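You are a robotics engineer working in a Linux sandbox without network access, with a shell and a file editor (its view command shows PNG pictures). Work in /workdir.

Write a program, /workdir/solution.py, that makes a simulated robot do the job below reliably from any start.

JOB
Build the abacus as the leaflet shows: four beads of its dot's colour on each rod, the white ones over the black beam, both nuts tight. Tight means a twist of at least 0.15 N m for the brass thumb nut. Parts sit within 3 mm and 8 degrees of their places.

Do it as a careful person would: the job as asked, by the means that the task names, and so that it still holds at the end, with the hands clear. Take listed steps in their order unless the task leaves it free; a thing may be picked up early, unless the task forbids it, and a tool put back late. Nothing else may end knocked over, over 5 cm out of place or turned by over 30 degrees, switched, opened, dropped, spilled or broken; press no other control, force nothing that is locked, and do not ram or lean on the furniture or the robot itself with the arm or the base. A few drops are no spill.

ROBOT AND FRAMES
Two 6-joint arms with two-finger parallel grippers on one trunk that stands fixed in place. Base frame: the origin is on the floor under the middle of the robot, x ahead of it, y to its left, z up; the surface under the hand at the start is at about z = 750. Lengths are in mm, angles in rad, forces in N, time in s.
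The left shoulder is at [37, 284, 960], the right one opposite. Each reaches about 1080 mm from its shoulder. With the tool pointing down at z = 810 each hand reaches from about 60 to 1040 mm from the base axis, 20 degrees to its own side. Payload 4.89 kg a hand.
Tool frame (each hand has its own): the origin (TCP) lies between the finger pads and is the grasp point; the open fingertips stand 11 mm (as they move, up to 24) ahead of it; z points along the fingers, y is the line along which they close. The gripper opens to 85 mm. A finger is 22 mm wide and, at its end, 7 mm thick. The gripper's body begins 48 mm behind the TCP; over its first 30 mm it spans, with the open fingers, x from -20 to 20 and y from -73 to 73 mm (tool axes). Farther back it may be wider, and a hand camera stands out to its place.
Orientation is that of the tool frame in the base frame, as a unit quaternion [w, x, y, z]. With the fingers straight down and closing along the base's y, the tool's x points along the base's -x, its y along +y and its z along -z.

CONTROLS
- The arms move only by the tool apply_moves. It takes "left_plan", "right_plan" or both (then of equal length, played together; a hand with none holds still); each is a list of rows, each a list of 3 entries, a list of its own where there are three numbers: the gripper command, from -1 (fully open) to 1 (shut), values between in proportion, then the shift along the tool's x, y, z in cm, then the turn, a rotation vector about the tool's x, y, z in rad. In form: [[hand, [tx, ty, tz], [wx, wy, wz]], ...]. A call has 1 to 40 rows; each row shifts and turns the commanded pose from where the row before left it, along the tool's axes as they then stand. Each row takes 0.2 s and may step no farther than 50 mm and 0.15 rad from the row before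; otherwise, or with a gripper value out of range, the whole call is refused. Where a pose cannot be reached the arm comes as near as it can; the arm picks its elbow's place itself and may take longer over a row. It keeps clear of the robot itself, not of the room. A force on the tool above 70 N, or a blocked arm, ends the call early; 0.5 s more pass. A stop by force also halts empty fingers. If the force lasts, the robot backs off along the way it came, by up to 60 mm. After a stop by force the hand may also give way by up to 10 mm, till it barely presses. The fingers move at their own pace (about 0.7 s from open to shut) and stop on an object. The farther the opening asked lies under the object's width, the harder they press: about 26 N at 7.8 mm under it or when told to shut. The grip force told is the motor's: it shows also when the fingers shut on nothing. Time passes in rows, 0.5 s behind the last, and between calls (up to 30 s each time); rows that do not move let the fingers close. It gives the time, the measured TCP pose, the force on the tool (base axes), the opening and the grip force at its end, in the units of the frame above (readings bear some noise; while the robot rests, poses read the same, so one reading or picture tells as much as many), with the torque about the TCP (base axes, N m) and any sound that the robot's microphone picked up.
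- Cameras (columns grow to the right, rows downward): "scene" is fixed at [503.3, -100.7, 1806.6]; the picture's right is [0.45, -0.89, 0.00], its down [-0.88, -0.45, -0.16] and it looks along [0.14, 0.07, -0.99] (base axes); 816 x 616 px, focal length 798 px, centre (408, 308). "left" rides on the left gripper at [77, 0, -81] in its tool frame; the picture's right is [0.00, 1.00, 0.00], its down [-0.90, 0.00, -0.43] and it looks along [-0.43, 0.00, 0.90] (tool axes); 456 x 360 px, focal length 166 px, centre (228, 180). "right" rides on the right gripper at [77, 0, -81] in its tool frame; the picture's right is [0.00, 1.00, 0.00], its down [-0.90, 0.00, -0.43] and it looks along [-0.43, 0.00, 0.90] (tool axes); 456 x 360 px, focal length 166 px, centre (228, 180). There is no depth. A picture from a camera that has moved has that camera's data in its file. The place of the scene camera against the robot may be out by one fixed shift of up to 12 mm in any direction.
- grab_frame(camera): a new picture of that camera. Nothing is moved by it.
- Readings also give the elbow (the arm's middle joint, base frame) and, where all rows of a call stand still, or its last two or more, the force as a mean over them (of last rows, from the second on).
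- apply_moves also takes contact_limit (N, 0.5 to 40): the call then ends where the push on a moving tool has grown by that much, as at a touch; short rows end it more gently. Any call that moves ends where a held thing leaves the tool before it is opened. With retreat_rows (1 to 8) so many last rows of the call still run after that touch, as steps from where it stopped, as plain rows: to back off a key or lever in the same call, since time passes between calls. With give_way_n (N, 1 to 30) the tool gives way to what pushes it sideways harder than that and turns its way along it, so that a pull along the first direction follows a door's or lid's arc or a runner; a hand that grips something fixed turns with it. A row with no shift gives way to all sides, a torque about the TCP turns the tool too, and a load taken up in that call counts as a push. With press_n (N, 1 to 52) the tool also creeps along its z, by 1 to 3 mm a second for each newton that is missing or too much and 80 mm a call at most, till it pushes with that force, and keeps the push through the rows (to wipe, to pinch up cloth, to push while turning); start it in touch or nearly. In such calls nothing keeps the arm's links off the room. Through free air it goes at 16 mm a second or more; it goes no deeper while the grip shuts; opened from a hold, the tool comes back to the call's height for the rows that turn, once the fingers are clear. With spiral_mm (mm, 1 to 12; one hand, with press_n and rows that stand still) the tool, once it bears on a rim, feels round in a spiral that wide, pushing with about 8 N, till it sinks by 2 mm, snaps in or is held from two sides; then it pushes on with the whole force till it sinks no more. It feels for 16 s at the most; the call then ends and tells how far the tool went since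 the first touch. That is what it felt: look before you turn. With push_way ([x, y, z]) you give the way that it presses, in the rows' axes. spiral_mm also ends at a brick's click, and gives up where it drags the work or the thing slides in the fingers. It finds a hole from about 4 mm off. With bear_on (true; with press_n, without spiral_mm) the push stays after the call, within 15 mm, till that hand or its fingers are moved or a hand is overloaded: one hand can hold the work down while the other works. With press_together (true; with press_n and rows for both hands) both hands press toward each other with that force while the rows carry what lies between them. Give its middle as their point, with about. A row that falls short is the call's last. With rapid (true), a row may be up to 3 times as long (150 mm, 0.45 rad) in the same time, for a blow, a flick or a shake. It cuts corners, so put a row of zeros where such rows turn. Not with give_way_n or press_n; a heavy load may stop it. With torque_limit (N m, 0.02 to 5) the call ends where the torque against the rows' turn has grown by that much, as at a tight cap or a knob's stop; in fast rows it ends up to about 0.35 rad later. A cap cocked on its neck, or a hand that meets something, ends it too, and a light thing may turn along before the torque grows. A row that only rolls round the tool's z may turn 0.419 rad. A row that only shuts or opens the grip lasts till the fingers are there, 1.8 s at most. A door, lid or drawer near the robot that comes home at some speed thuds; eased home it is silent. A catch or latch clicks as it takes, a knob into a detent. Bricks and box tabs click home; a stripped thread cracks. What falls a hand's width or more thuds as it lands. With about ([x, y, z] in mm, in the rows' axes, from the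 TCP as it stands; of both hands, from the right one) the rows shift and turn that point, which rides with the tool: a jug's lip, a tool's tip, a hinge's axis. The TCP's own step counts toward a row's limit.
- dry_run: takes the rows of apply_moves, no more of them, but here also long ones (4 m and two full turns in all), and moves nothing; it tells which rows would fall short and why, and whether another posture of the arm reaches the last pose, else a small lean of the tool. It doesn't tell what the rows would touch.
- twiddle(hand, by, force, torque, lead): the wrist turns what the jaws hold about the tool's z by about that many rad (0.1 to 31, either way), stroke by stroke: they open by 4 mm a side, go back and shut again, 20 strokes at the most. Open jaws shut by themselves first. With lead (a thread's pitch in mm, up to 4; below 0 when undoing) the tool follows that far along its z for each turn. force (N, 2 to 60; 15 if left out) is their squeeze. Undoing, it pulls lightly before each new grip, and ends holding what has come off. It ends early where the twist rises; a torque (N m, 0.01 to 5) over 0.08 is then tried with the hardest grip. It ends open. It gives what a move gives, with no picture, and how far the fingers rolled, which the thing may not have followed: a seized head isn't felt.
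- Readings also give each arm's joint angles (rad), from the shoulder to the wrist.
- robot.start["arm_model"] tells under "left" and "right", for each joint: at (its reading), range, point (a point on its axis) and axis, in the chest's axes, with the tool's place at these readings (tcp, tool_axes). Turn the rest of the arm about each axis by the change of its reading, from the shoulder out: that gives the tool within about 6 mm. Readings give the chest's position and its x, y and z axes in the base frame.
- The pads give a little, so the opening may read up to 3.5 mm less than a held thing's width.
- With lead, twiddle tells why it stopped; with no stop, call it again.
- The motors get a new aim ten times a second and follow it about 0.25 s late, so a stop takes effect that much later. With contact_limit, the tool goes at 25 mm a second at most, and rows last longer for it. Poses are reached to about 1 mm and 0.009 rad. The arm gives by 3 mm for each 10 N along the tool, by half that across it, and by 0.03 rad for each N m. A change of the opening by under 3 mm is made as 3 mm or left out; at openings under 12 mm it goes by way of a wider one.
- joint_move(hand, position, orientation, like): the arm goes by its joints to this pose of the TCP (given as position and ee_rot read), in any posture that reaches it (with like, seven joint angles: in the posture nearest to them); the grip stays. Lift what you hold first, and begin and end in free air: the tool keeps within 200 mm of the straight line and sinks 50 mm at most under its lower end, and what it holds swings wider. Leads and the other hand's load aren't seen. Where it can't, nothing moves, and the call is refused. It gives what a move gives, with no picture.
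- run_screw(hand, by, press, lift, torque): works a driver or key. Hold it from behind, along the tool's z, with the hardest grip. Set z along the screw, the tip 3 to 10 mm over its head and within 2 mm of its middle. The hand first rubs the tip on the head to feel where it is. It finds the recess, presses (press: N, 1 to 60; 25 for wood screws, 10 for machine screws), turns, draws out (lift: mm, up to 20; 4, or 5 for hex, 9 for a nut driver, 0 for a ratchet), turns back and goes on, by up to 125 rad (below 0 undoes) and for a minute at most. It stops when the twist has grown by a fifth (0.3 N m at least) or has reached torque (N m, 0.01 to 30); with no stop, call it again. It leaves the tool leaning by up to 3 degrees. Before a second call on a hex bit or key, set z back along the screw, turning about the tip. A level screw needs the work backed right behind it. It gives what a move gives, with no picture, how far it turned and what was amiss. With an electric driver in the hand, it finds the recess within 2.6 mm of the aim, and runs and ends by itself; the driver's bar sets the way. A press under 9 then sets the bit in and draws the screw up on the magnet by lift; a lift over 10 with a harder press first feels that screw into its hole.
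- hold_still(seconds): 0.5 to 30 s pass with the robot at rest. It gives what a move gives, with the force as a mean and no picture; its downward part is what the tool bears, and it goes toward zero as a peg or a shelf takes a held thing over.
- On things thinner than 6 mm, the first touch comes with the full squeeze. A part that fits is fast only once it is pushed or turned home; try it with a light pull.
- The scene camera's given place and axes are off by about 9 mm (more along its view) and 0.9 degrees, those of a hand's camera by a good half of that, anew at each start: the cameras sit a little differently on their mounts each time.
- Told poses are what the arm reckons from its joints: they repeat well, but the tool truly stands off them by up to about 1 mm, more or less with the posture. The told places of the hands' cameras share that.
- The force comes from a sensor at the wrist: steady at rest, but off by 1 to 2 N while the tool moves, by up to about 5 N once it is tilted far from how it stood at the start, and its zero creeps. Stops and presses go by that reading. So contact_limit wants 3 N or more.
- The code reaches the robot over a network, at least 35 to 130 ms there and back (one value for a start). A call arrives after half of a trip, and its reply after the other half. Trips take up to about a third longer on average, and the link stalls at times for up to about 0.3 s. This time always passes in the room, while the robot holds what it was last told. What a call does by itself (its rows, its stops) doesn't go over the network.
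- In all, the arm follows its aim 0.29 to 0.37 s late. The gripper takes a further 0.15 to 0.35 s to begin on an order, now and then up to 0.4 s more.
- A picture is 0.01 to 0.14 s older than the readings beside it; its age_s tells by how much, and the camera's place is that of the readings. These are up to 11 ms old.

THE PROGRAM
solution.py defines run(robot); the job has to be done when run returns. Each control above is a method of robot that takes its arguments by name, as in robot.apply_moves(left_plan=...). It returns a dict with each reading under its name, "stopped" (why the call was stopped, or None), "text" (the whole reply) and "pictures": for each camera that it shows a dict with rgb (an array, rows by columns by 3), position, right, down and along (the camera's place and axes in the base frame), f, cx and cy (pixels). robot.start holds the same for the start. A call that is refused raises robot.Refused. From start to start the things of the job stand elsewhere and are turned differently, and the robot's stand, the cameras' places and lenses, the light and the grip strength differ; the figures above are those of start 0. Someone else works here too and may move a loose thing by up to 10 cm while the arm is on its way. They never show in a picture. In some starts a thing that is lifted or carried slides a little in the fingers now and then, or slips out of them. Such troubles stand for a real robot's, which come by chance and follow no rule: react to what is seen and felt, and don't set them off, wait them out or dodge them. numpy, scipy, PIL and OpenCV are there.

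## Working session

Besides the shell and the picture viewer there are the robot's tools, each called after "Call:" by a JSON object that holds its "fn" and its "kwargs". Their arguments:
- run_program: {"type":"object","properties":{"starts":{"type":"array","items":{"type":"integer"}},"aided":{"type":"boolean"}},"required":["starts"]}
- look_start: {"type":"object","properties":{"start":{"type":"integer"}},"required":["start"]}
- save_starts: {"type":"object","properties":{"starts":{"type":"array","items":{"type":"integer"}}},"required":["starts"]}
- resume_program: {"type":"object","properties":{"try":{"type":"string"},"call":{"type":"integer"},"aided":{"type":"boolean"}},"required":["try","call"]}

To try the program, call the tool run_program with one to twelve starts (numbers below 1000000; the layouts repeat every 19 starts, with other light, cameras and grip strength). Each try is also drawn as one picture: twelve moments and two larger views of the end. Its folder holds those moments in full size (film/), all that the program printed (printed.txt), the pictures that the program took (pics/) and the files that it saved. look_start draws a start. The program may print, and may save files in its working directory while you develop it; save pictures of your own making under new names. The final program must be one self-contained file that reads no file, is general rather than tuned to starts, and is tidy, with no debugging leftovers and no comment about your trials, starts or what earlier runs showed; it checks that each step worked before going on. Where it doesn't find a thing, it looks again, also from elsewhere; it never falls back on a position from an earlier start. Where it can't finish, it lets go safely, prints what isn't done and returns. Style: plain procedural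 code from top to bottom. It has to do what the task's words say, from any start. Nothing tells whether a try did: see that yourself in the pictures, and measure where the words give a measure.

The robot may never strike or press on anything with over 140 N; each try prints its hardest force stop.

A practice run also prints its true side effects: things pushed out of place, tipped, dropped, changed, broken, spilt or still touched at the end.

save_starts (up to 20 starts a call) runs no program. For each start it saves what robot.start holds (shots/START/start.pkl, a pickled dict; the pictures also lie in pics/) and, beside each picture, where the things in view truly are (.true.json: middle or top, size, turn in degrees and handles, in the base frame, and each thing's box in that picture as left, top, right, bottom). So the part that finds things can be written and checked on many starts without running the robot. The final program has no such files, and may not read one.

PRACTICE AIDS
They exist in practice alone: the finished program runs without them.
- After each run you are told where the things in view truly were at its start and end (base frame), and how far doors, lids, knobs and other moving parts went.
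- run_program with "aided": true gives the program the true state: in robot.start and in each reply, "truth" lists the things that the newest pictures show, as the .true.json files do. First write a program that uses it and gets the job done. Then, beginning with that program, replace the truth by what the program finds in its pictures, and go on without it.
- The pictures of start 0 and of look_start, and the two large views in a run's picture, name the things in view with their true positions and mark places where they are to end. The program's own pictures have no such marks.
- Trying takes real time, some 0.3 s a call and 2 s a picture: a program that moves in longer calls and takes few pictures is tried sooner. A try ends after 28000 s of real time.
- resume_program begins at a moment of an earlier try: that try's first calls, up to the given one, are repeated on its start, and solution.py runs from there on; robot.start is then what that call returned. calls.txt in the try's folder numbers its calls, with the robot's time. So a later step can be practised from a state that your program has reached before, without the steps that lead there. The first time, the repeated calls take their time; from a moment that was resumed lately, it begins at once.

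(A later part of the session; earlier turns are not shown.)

Call:
{"fn": "run_program", "kwargs": {"starts": [0,1,2,3,4,5,7,9,11,15], "aided": true}}

```text
start 0: the program ran to its end; ended at 1169 s after 527 calls; force stops 0; side effects: none; picture: runs/012_start0/film.png
truly, at the start (base frame, mm): red abacus bead middle [715.0, 230.0, 767.0], turned 116.0 degrees; yellow abacus bead middle [853.0, -26.0, 767.0], turned 165.0 degrees; blue abacus bead middle [706.0, 309.0, 758.0], turned -115.0 degrees; red abacus bead middle [650.0, 23.0, 767.0], turned 180.0 degrees; yellow abacus bead middle [616.0, 168.0, 767.0], turned 163.0 degrees; blue abacus bead middle [677.0, -50.0, 767.0], turned 0.0 degrees; red abacus bead middle [577.0, 299.0, 758.0], turned 48.0 degrees; yellow abacus bead middle [710.0, 152.0, 767.0], turned -90.0 degrees; blue abacus bead middle [677.0, -123.0, 767.0], turned -105.0 degrees; red abacus bead middle [582.0, 97.0, 767.0], turned -113.0 degrees; yellow abacus bead middle [564.0, -226.0, 767.0], turned 34.0 degrees; blue abacus bead middle [556.0, -37.0, 767.0], turned -155.0 degrees; white abacus bead middle [622.0, -63.0, 767.0], turned -170.0 degrees; white abacus bead middle [755.0, 138.0, 767.0], turned 81.0 degrees; white abacus bead middle [789.0, 84.0, 767.0], turned -32.0 degrees; black abacus beam middle [720.0, -255.0, 772.0], turned 0.0 degrees
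truly, at the end (base frame, mm): red abacus bead middle [762.0, -25.0, 817.0], turned 113.0 degrees; yellow abacus bead middle [763.0, -71.0, 833.0], turned -152.0 degrees; blue abacus bead middle [763.0, -116.0, 785.0], turned -104.0 degrees; red abacus bead middle [763.0, -26.0, 801.0], turned 180.0 degrees; yellow abacus bead middle [762.0, -71.0, 785.0], turned -172.0 degrees; blue abacus bead middle [763.0, -116.0, 801.0], turned 2.0 degrees; red abacus bead middle [762.0, -26.0, 833.0], turned 49.0 degrees; yellow abacus bead middle [762.0, -71.0, 801.0], turned -87.0 degrees; blue abacus bead middle [763.0, -116.0, 817.0], turned -107.0 degrees; red abacus bead middle [762.0, -26.0, 785.0], turned -99.0 degrees; yellow abacus bead middle [762.0, -71.0, 817.0], turned 19.0 degrees; blue abacus bead middle [763.0, -116.0, 833.0], turned -167.0 degrees; white abacus bead middle [762.0, -115.0, 877.0], turned -164.0 degrees; white abacus bead middle [762.0, -26.0, 877.0], turned 77.0 degrees; white abacus bead middle [763.0, -71.0, 877.0], turned 17.0 degrees; black abacus beam middle [763.0, -71.0, 863.0], turned -90.0 degrees
The abacus is built and both nuts are tight.
real 2022

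start 1: the program ran to its end; ended at 1450 s after 776 calls; force stops 0; side effects: none; picture: runs/012_start1/film.png
truly, at the start (base frame, mm): red abacus bead middle [814.0, 287.0, 758.0], turned 94.0 degrees; yellow abacus bead middle [957.0, 51.0, 767.0], turned 133.0 degrees; blue abacus bead middle [746.0, 235.0, 758.0], turned -83.0 degrees; red abacus bead middle [810.0, 43.0, 767.0], turned -90.0 degrees; yellow abacus bead middle [701.0, 93.0, 767.0], turned -59.0 degrees; blue abacus bead middle [764.0, -28.0, 767.0], turned 1.0 degrees; red abacus bead middle [624.0, 160.0, 761.0], turned 28.0 degrees; yellow abacus bead middle [642.0, -33.0, 767.0], turned 55.0 degrees; blue abacus bead middle [638.0, 64.0, 767.0], turned 77.0 degrees; red abacus bead middle [698.0, -131.0, 767.0], turned -138.0 degrees; yellow abacus bead middle [726.0, -184.0, 767.0], turned -147.0 degrees; blue abacus bead middle [691.0, 45.0, 767.0], turned -90.0 degrees; white abacus bead middle [749.0, 45.0, 767.0], turned -90.0 degrees; white abacus bead middle [860.0, 119.0, 767.0], turned -112.0 degrees; white abacus bead middle [870.0, 174.0, 767.0], turned 166.0 degrees; black abacus beam middle [820.0, -305.0, 772.0], turned 0.0 degrees
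truly, at the end (base frame, mm): red abacus bead middle [820.0, -55.0, 817.0], turned -128.0 degrees; yellow abacus bead middle [816.0, -100.0, 833.0], turned 110.0 degrees; blue abacus bead middle [813.0, -146.0, 785.0], turned 62.0 degrees; red abacus bead middle [820.0, -55.0, 785.0], turned -109.0 degrees; yellow abacus bead middle [817.0, -100.0, 785.0], turned -109.0 degrees; blue abacus bead middle [813.0, -145.0, 801.0], turned -31.0 degrees; red abacus bead middle [820.0, -55.0, 833.0], turned 45.0 degrees; yellow abacus bead middle [817.0, -100.0, 817.0], turned -152.0 degrees; blue abacus bead middle [814.0, -145.0, 817.0], turned -176.0 degrees; red abacus bead middle [820.0, -55.0, 801.0], turned -162.0 degrees; yellow abacus bead middle [817.0, -101.0, 801.0], turned -167.0 degrees; blue abacus bead middle [813.0, -145.0, 833.0], turned 41.0 degrees; white abacus bead middle [820.0, -55.0, 877.0], turned 25.0 degrees; white abacus bead middle [813.0, -144.0, 877.0], turned -152.0 degrees; white abacus bead middle [816.0, -100.0, 877.0], turned 125.0 degrees; black abacus beam middle [816.0, -100.0, 863.0], turned 86.0 degrees
Not done: the nut could not be fitted. Parts fitted: 18 of 19.
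real 1884

start 2: the program ran to its end; ended at 1275 s after 604 calls; force stops 0; side effects: none; picture: runs/012_start2/film.png
truly, at the start (base frame, mm): red abacus bead middle [695.0, 172.0, 767.0], turned 3.0 degrees; yellow abacus bead middle [955.0, 82.0, 767.0], turned 109.0 degrees; blue abacus bead middle [790.0, 296.0, 758.0], turned -127.0 degrees; red abacus bead middle [783.0, -41.0, 767.0], turned 176.0 degrees; yellow abacus bead middle [798.0, -169.0, 767.0], turned 136.0 degrees; blue abacus bead middle [838.0, 2.0, 767.0], turned -130.0 degrees; red abacus bead middle [880.0, 201.0, 767.0], turned 10.0 degrees; yellow abacus bead middle [825.0, 156.0, 767.0], turned 44.0 degrees; blue abacus bead middle [709.0, 7.0, 767.0], turned 107.0 degrees; red abacus bead middle [840.0, -110.0, 767.0], turned -94.0 degrees; yellow abacus bead middle [694.0, -81.0, 767.0], turned -114.0 degrees; blue abacus bead middle [674.0, 111.0, 761.0], turned -58.0 degrees; white abacus bead middle [767.0, 91.0, 767.0], turned -30.0 degrees; white abacus bead middle [921.0, 212.0, 767.0], turned -90.0 degrees; white abacus bead middle [1007.0, 83.0, 767.0], turned -157.0 degrees; black abacus beam middle [870.0, -255.0, 772.0], turned 0.0 degrees
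truly, at the end (base frame, mm): red abacus bead middle [847.0, -6.0, 833.0], turned 9.0 degrees; yellow abacus bead middle [844.0, -51.0, 801.0], turned 146.0 degrees; blue abacus bead middle [842.0, -96.0, 785.0], turned -138.0 degrees; red abacus bead middle [847.0, -5.0, 801.0], turned 142.0 degrees; yellow abacus bead middle [844.0, -51.0, 817.0], turned 105.0 degrees; blue abacus bead middle [843.0, -96.0, 801.0], turned -156.0 degrees; red abacus bead middle [848.0, -6.0, 785.0], turned 4.0 degrees; yellow abacus bead middle [844.0, -50.0, 785.0], turned -53.0 degrees; blue abacus bead middle [842.0, -96.0, 833.0], turned 81.0 degrees; red abacus bead middle [848.0, -6.0, 817.0], turned -105.0 degrees; yellow abacus bead middle [844.0, -51.0, 833.0], turned -130.0 degrees; blue abacus bead middle [842.0, -96.0, 817.0], turned 51.0 degrees; white abacus bead middle [846.0, -6.0, 877.0], turned 109.0 degrees; white abacus bead middle [844.0, -51.0, 877.0], turned -108.0 degrees; white abacus bead middle [842.0, -95.0, 877.0], turned -155.0 degrees; black abacus beam middle [845.0, -51.0, 863.0], turned 87.0 degrees
Not done: the top bar could not be fitted. Parts fitted: 16 of 19.
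real 1511

start 3: the program ran to its end; ended at 1277 s after 717 calls; force stops 0; side effects: none; picture: runs/012_start3/film.png
truly, at the start (base frame, mm): red abacus bead middle [673.0, 349.0, 758.0], turned -41.0 degrees; yellow abacus bead middle [770.0, 202.0, 767.0], turned -90.0 degrees; blue abacus bead middle [713.0, 296.0, 767.0], turned -139.0 degrees; red abacus bead middle [623.0, 140.0, 767.0], turned 22.0 degrees; yellow abacus bead middle [523.0, 216.0, 758.0], turned -158.0 degrees; blue abacus bead middle [677.0, 0.0, 767.0], turned 165.0 degrees; red abacus bead middle [591.0, 314.0, 762.0], turned -179.0 degrees; yellow abacus bead middle [627.0, 208.0, 767.0], turned 52.0 degrees; blue abacus bead middle [577.0, 169.0, 767.0], turned 106.0 degrees; red abacus bead middle [575.0, 57.0, 767.0], turned -78.0 degrees; yellow abacus bead middle [521.0, -48.0, 758.0], turned 45.0 degrees; blue abacus bead middle [523.0, 100.0, 760.0], turned 141.0 degrees; white abacus bead middle [630.0, 57.0, 767.0], turned 76.0 degrees; white abacus bead middle [771.0, 252.0, 767.0], turned 22.0 degrees; white abacus bead middle [862.0, 13.0, 767.0], turned 60.0 degrees; black abacus beam middle [720.0, -205.0, 772.0], turned 0.0 degrees
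truly, at the end (base frame, mm): red abacus bead middle [761.0, 24.0, 817.0], turned -26.0 degrees; yellow abacus bead middle [761.0, -21.0, 801.0], turned -50.0 degrees; blue abacus bead middle [761.0, -66.0, 785.0], turned -146.0 degrees; red abacus bead middle [760.0, 24.0, 801.0], turned 27.0 degrees; yellow abacus bead middle [760.0, -21.0, 833.0], turned -157.0 degrees; blue abacus bead middle [761.0, -66.0, 817.0], turned 166.0 degrees; red abacus bead middle [760.0, 24.0, 833.0], turned 66.0 degrees; yellow abacus bead middle [760.0, -21.0, 785.0], turned 64.0 degrees; blue abacus bead middle [761.0, -66.0, 801.0], turned 169.0 degrees; red abacus bead middle [760.0, 24.0, 785.0], turned -63.0 degrees; yellow abacus bead middle [761.0, -21.0, 817.0], turned 44.0 degrees; blue abacus bead middle [761.0, -65.0, 833.0], turned -144.0 degrees; white abacus bead middle [761.0, 24.0, 877.0], turned 63.0 degrees; white abacus bead middle [761.0, -21.0, 877.0], turned 22.0 degrees; white abacus bead middle [761.0, -65.0, 877.0], turned -88.0 degrees; black abacus beam middle [761.0, -21.0, 863.0], turned 90.0 degrees
Not done: the nut could not be fitted. Parts fitted: 18 of 19.
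real 1867

start 4: the program ran to its end; ended at 476 s after 325 calls; force stops 0; side effects: none; picture: runs/012_start4/film.png
truly, at the start (base frame, mm): red abacus bead middle [670.0, 333.0, 762.0], turned -59.0 degrees; yellow abacus bead middle [928.0, 228.0, 767.0], turned 83.0 degrees; blue abacus bead middle [758.0, 361.0, 761.0], turned 50.0 degrees; red abacus bead middle [834.0, 96.0, 767.0], turned -126.0 degrees; yellow abacus bead middle [673.0, 176.0, 761.0], turned -100.0 degrees; blue abacus bead middle [760.0, 61.0, 767.0], turned -90.0 degrees; red abacus bead middle [873.0, 427.0, 758.0], turned -99.0 degrees; yellow abacus bead middle [731.0, 201.0, 767.0], turned 50.0 degrees; blue abacus bead middle [688.0, 248.0, 767.0], turned 83.0 degrees; red abacus bead middle [723.0, 130.0, 767.0], turned -123.0 degrees; yellow abacus bead middle [673.0, 44.0, 761.0], turned 101.0 degrees; blue abacus bead middle [713.0, -23.0, 767.0], turned -7.0 degrees; white abacus bead middle [804.0, 18.0, 767.0], turned -51.0 degrees; white abacus bead middle [921.0, 312.0, 767.0], turned -90.0 degrees; white abacus bead middle [973.0, 176.0, 767.0], turned 83.0 degrees; black abacus beam middle [895.0, -146.0, 772.0], turned 8.0 degrees
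truly, at the end (base frame, mm): red abacus bead middle [670.0, 333.0, 762.0], turned -59.0 degrees; yellow abacus bead middle [928.0, 228.0, 767.0], turned 83.0 degrees; blue abacus bead middle [758.0, 361.0, 761.0], turned 51.0 degrees; red abacus bead middle [834.0, 96.0, 767.0], turned -126.0 degrees; yellow abacus bead middle [673.0, 176.0, 761.0], turned -100.0 degrees; blue abacus bead middle [729.0, -1.0, 767.0], turned -90.0 degrees; red abacus bead middle [873.0, 427.0, 758.0], turned -99.0 degrees; yellow abacus bead middle [731.0, 201.0, 767.0], turned 50.0 degrees; blue abacus bead middle [729.0, -100.0, 767.0], turned 113.0 degrees; red abacus bead middle [723.0, 130.0, 767.0], turned -123.0 degrees; yellow abacus bead middle [673.0, 44.0, 761.0], turned 101.0 degrees; blue abacus bead middle [911.0, -15.0, 785.0], turned 114.0 degrees; white abacus bead middle [804.0, 18.0, 767.0], turned -51.0 degrees; white abacus bead middle [921.0, 312.0, 767.0], turned -90.0 degrees; white abacus bead middle [973.0, 176.0, 767.0], turned 83.0 degrees; black abacus beam middle [895.0, -146.0, 772.0], turned 8.0 degrees
Not done: the blue bead could not be fitted. Parts fitted: 1 of 19.
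real 447

start 5: the program ran to its end; ended at 1368 s after 731 calls; force stops 0; side effects: none; picture: runs/012_start5/film.png
truly, at the start (base frame, mm): red abacus bead middle [637.0, 184.0, 767.0], turned 98.0 degrees; yellow abacus bead middle [870.0, 102.0, 767.0], turned -90.0 degrees; blue abacus bead middle [691.0, 262.0, 758.0], turned -171.0 degrees; red abacus bead middle [771.0, -76.0, 767.0], turned 67.0 degrees; yellow abacus bead middle [689.0, 100.0, 767.0], turned -90.0 degrees; blue abacus bead middle [749.0, -15.0, 767.0], turned -19.0 degrees; red abacus bead middle [639.0, 236.0, 758.0], turned -152.0 degrees; yellow abacus bead middle [837.0, 31.0, 767.0], turned 104.0 degrees; blue abacus bead middle [637.0, 57.0, 767.0], turned 92.0 degrees; red abacus bead middle [663.0, -180.0, 767.0], turned -137.0 degrees; yellow abacus bead middle [656.0, -32.0, 767.0], turned 59.0 degrees; blue abacus bead middle [627.0, -117.0, 762.0], turned -60.0 degrees; white abacus bead middle [742.0, 98.0, 767.0], turned 131.0 degrees; white abacus bead middle [944.0, 18.0, 767.0], turned 98.0 degrees; white abacus bead middle [946.0, -30.0, 767.0], turned -27.0 degrees; black abacus beam middle [854.0, -288.0, 772.0], turned 176.0 degrees
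truly, at the end (base frame, mm): red abacus bead middle [822.0, -33.0, 833.0], turned -110.0 degrees; yellow abacus bead middle [821.0, -78.0, 833.0], turned -120.0 degrees; blue abacus bead middle [821.0, -123.0, 785.0], turned -174.0 degrees; red abacus bead middle [822.0, -33.0, 801.0], turned 49.0 degrees; yellow abacus bead middle [821.0, -78.0, 785.0], turned 45.0 degrees; blue abacus bead middle [820.0, -122.0, 817.0], turned -62.0 degrees; red abacus bead middle [822.0, -33.0, 817.0], turned -72.0 degrees; yellow abacus bead middle [822.0, -78.0, 817.0], turned 89.0 degrees; blue abacus bead middle [821.0, -122.0, 801.0], turned 65.0 degrees; red abacus bead middle [823.0, -33.0, 785.0], turned -148.0 degrees; yellow abacus bead middle [821.0, -78.0, 801.0], turned -155.0 degrees; blue abacus bead middle [820.0, -122.0, 833.0], turned 59.0 degrees; white abacus bead middle [821.0, -78.0, 877.0], turned 126.0 degrees; white abacus bead middle [821.0, -33.0, 877.0], turned 119.0 degrees; white abacus bead middle [820.0, -124.0, 877.0], turned -83.0 degrees; black abacus beam middle [821.0, -78.0, 863.0], turned -91.0 degrees
Not done: the nut could not be fitted. Parts fitted: 18 of 19.
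real 1843

start 7: the program ran to its end; ended at 1534 s after 720 calls; force stops 0; side effects: none; picture: runs/012_start7/film.png
truly, at the start (base frame, mm): red abacus bead middle [530.0, 204.0, 762.0], turned 66.0 degrees; yellow abacus bead middle [765.0, 31.0, 767.0], turned 149.0 degrees; blue abacus bead middle [653.0, 248.0, 758.0], turned 54.0 degrees; red abacus bead middle [691.0, 59.0, 767.0], turned 2.0 degrees; yellow abacus bead middle [543.0, -76.0, 767.0], turned 77.0 degrees; blue abacus bead middle [686.0, -59.0, 767.0], turned -143.0 degrees; red abacus bead middle [751.0, 136.0, 767.0], turned -94.0 degrees; yellow abacus bead middle [592.0, -86.0, 767.0], turned -132.0 degrees; blue abacus bead middle [684.0, 106.0, 767.0], turned -15.0 degrees; red abacus bead middle [552.0, 118.0, 767.0], turned 89.0 degrees; yellow abacus bead middle [685.0, -199.0, 767.0], turned -131.0 degrees; blue abacus bead middle [636.0, -241.0, 767.0], turned -171.0 degrees; white abacus bead middle [671.0, 5.0, 767.0], turned 76.0 degrees; white abacus bead middle [832.0, -57.0, 767.0], turned -70.0 degrees; white abacus bead middle [854.0, 51.0, 767.0], turned 135.0 degrees; black abacus beam middle [770.0, -298.0, 771.0], turned -2.0 degrees
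truly, at the end (base frame, mm): red abacus bead middle [761.0, -78.0, 833.0], turned -166.0 degrees; yellow abacus bead middle [761.0, -124.0, 785.0], turned -112.0 degrees; blue abacus bead middle [760.0, -169.0, 785.0], turned 62.0 degrees; red abacus bead middle [761.0, -78.0, 785.0], turned 47.0 degrees; yellow abacus bead middle [761.0, -123.0, 833.0], turned 159.0 degrees; blue abacus bead middle [760.0, -169.0, 801.0], turned 157.0 degrees; red abacus bead middle [760.0, -78.0, 801.0], turned -95.0 degrees; yellow abacus bead middle [760.0, -123.0, 801.0], turned -121.0 degrees; blue abacus bead middle [759.0, -167.0, 817.0], turned -61.0 degrees; red abacus bead middle [760.0, -78.0, 817.0], turned 87.0 degrees; yellow abacus bead middle [760.0, -124.0, 817.0], turned -125.0 degrees; blue abacus bead middle [759.0, -168.0, 833.0], turned 160.0 degrees; white abacus bead middle [760.0, -78.0, 877.0], turned 74.0 degrees; white abacus bead middle [761.0, -123.0, 877.0], turned -18.0 degrees; white abacus bead middle [761.0, -168.0, 877.0], turned 131.0 degrees; black abacus beam middle [761.0, -123.0, 863.0], turned -90.0 degrees
The abacus is built and both nuts are tight.
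real 2370

start 9: the program ran to its end; ended at 1107 s after 406 calls; force stops 0; side effects: ab blue on the floor; picture: runs/012_start9/film.png
truly, at the start (base frame, mm): red abacus bead middle [770.0, 448.0, 758.0], turned 165.0 degrees; yellow abacus bead middle [1009.0, 248.0, 767.0], turned -6.0 degrees; blue abacus bead middle [695.0, 376.0, 767.0], turned 161.0 degrees; red abacus bead middle [782.0, 246.0, 767.0], turned -179.0 degrees; yellow abacus bead middle [689.0, 265.0, 767.0], turned 106.0 degrees; blue abacus bead middle [836.0, 88.0, 767.0], turned 128.0 degrees; red abacus bead middle [872.0, 475.0, 758.0], turned -33.0 degrees; yellow abacus bead middle [849.0, 310.0, 767.0], turned -9.0 degrees; blue abacus bead middle [735.0, 39.0, 767.0], turned -159.0 degrees; red abacus bead middle [696.0, 104.0, 767.0], turned 73.0 degrees; yellow abacus bead middle [823.0, -46.0, 767.0], turned 64.0 degrees; blue abacus bead middle [742.0, 274.0, 767.0], turned 94.0 degrees; white abacus bead middle [832.0, 146.0, 767.0], turned 175.0 degrees; white abacus bead middle [940.0, 378.0, 767.0], turned 58.0 degrees; white abacus bead middle [993.0, 126.0, 767.0], turned 3.0 degrees; black abacus beam middle [870.0, -105.0, 772.0], turned 0.0 degrees
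truly, at the end (base frame, mm): red abacus bead middle [770.0, 448.0, 758.0], turned 165.0 degrees; yellow abacus bead middle [1009.0, 248.0, 767.0], turned -6.0 degrees; blue abacus bead middle [580.0, 202.0, 8.0], turned -141.0 degrees; red abacus bead middle [910.0, 125.0, 785.0], turned -174.0 degrees; yellow abacus bead middle [910.0, 81.0, 801.0], turned -113.0 degrees; blue abacus bead middle [910.0, 36.0, 785.0], turned 113.0 degrees; red abacus bead middle [911.0, 125.0, 801.0], turned 128.0 degrees; yellow abacus bead middle [910.0, 81.0, 785.0], turned -40.0 degrees; blue abacus bead middle [910.0, 36.0, 817.0], turned -11.0 degrees; red abacus bead middle [696.0, 104.0, 767.0], turned 73.0 degrees; yellow abacus bead middle [823.0, -46.0, 767.0], turned 64.0 degrees; blue abacus bead middle [910.0, 36.0, 801.0], turned -112.0 degrees; white abacus bead middle [832.0, 146.0, 767.0], turned 175.0 degrees; white abacus bead middle [940.0, 378.0, 767.0], turned 58.0 degrees; white abacus bead middle [993.0, 126.0, 767.0], turned 3.0 degrees; black abacus beam middle [870.0, -105.0, 772.0], turned 0.0 degrees
Not done: the blue bead could not be fitted. Parts fitted: 7 of 19.
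real 1385

start 11: the program ran to its end; ended at 1172 s after 706 calls; force stops 0; side effects: none; picture: runs/012_start11/film.png
truly, at the start (base frame, mm): red abacus bead middle [741.0, 479.0, 758.0], turned 58.0 degrees; yellow abacus bead middle [957.0, 163.0, 767.0], turned 7.0 degrees; blue abacus bead middle [672.0, 368.0, 767.0], turned 160.0 degrees; red abacus bead middle [778.0, 290.0, 767.0], turned 85.0 degrees; yellow abacus bead middle [689.0, 300.0, 767.0], turned -90.0 degrees; blue abacus bead middle [787.0, 166.0, 767.0], turned -50.0 degrees; red abacus bead middle [816.0, 463.0, 758.0], turned -50.0 degrees; yellow abacus bead middle [825.0, 291.0, 767.0], turned 155.0 degrees; blue abacus bead middle [665.0, 182.0, 767.0], turned -47.0 degrees; red abacus bead middle [687.0, 249.0, 767.0], turned 70.0 degrees; yellow abacus bead middle [653.0, 9.0, 767.0], turned -104.0 degrees; blue abacus bead middle [627.0, 269.0, 762.0], turned -150.0 degrees; white abacus bead middle [749.0, 245.0, 767.0], turned -90.0 degrees; white abacus bead middle [950.0, 225.0, 767.0], turned -71.0 degrees; white abacus bead middle [869.0, 245.0, 767.0], turned -90.0 degrees; black abacus beam middle [820.0, -105.0, 772.0], turned 0.0 degrees
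truly, at the end (base frame, mm): red abacus bead middle [769.0, 124.0, 833.0], turned 79.0 degrees; yellow abacus bead middle [771.0, 80.0, 833.0], turned 26.0 degrees; blue abacus bead middle [773.0, 34.0, 801.0], turned 159.0 degrees; red abacus bead middle [770.0, 125.0, 785.0], turned 65.0 degrees; yellow abacus bead middle [771.0, 79.0, 785.0], turned -131.0 degrees; blue abacus bead middle [773.0, 34.0, 785.0], turned -58.0 degrees; red abacus bead middle [769.0, 125.0, 817.0], turned -55.0 degrees; yellow abacus bead middle [771.0, 80.0, 817.0], turned 173.0 degrees; blue abacus bead middle [773.0, 34.0, 817.0], turned -47.0 degrees; red abacus bead middle [770.0, 125.0, 801.0], turned 69.0 degrees; yellow abacus bead middle [771.0, 79.0, 801.0], turned -124.0 degrees; blue abacus bead middle [773.0, 34.0, 833.0], turned -69.0 degrees; white abacus bead middle [770.0, 124.0, 877.0], turned -61.0 degrees; white abacus bead middle [773.0, 34.0, 877.0], turned -62.0 degrees; white abacus bead middle [771.0, 79.0, 877.0], turned -87.0 degrees; black abacus beam middle [771.0, 79.0, 863.0], turned -87.0 degrees
Not done: the nut could not be fitted. Parts fitted: 17 of 19.
real 1335

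start 15: the program ran to its end; ended at 1498 s after 719 calls; force stops 0; side effects: none; picture: runs/012_start15/film.png
truly, at the start (base frame, mm): red abacus bead middle [749.0, 343.0, 758.0], turned -158.0 degrees; yellow abacus bead middle [806.0, 170.0, 767.0], turned 128.0 degrees; blue abacus bead middle [811.0, 282.0, 767.0], turned 130.0 degrees; red abacus bead middle [721.0, 3.0, 767.0], turned 57.0 degrees; yellow abacus bead middle [694.0, -95.0, 767.0], turned 57.0 degrees; blue abacus bead middle [733.0, 102.0, 767.0], turned -95.0 degrees; red abacus bead middle [678.0, 333.0, 758.0], turned 46.0 degrees; yellow abacus bead middle [571.0, 82.0, 762.0], turned 96.0 degrees; blue abacus bead middle [608.0, 28.0, 767.0], turned -121.0 degrees; red abacus bead middle [610.0, 203.0, 767.0], turned 138.0 degrees; yellow abacus bead middle [644.0, -101.0, 767.0], turned -179.0 degrees; blue abacus bead middle [572.0, -126.0, 758.0], turned -125.0 degrees; white abacus bead middle [711.0, 153.0, 767.0], turned -40.0 degrees; white abacus bead middle [886.0, 147.0, 767.0], turned 81.0 degrees; white abacus bead middle [888.0, 53.0, 767.0], turned 138.0 degrees; black abacus beam middle [770.0, -205.0, 772.0], turned 0.0 degrees
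truly, at the end (base frame, mm): red abacus bead middle [809.0, 25.0, 801.0], turned -163.0 degrees; yellow abacus bead middle [810.0, -20.0, 785.0], turned 105.0 degrees; blue abacus bead middle [811.0, -65.0, 801.0], turned 74.0 degrees; red abacus bead middle [810.0, 25.0, 833.0], turned 68.0 degrees; yellow abacus bead middle [810.0, -21.0, 817.0], turned 85.0 degrees; blue abacus bead middle [811.0, -65.0, 817.0], turned -103.0 degrees; yellow abacus bead middle [811.0, -21.0, 833.0], turned 157.0 degrees; blue abacus bead middle [811.0, -65.0, 833.0], turned -99.0 degrees; red abacus bead middle [809.0, 24.0, 785.0], turned 146.0 degrees; yellow abacus bead middle [810.0, -21.0, 801.0], turned -177.0 degrees; blue abacus bead middle [811.0, -66.0, 785.0], turned -98.0 degrees; white abacus bead middle [810.0, -20.0, 877.0], turned -35.0 degrees; white abacus bead middle [810.0, -65.0, 877.0], turned 58.0 degrees; white abacus bead middle [810.0, 25.0, 877.0], turned -68.0 degrees; black abacus beam middle [811.0, -20.0, 863.0], turned -90.0 degrees; brown abacus rail middle [811.0, -20.0, 907.0], turned 91.0 degrees
Not done: the nut could not be fitted. Parts fitted: 18 of 19.
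real 2035
```

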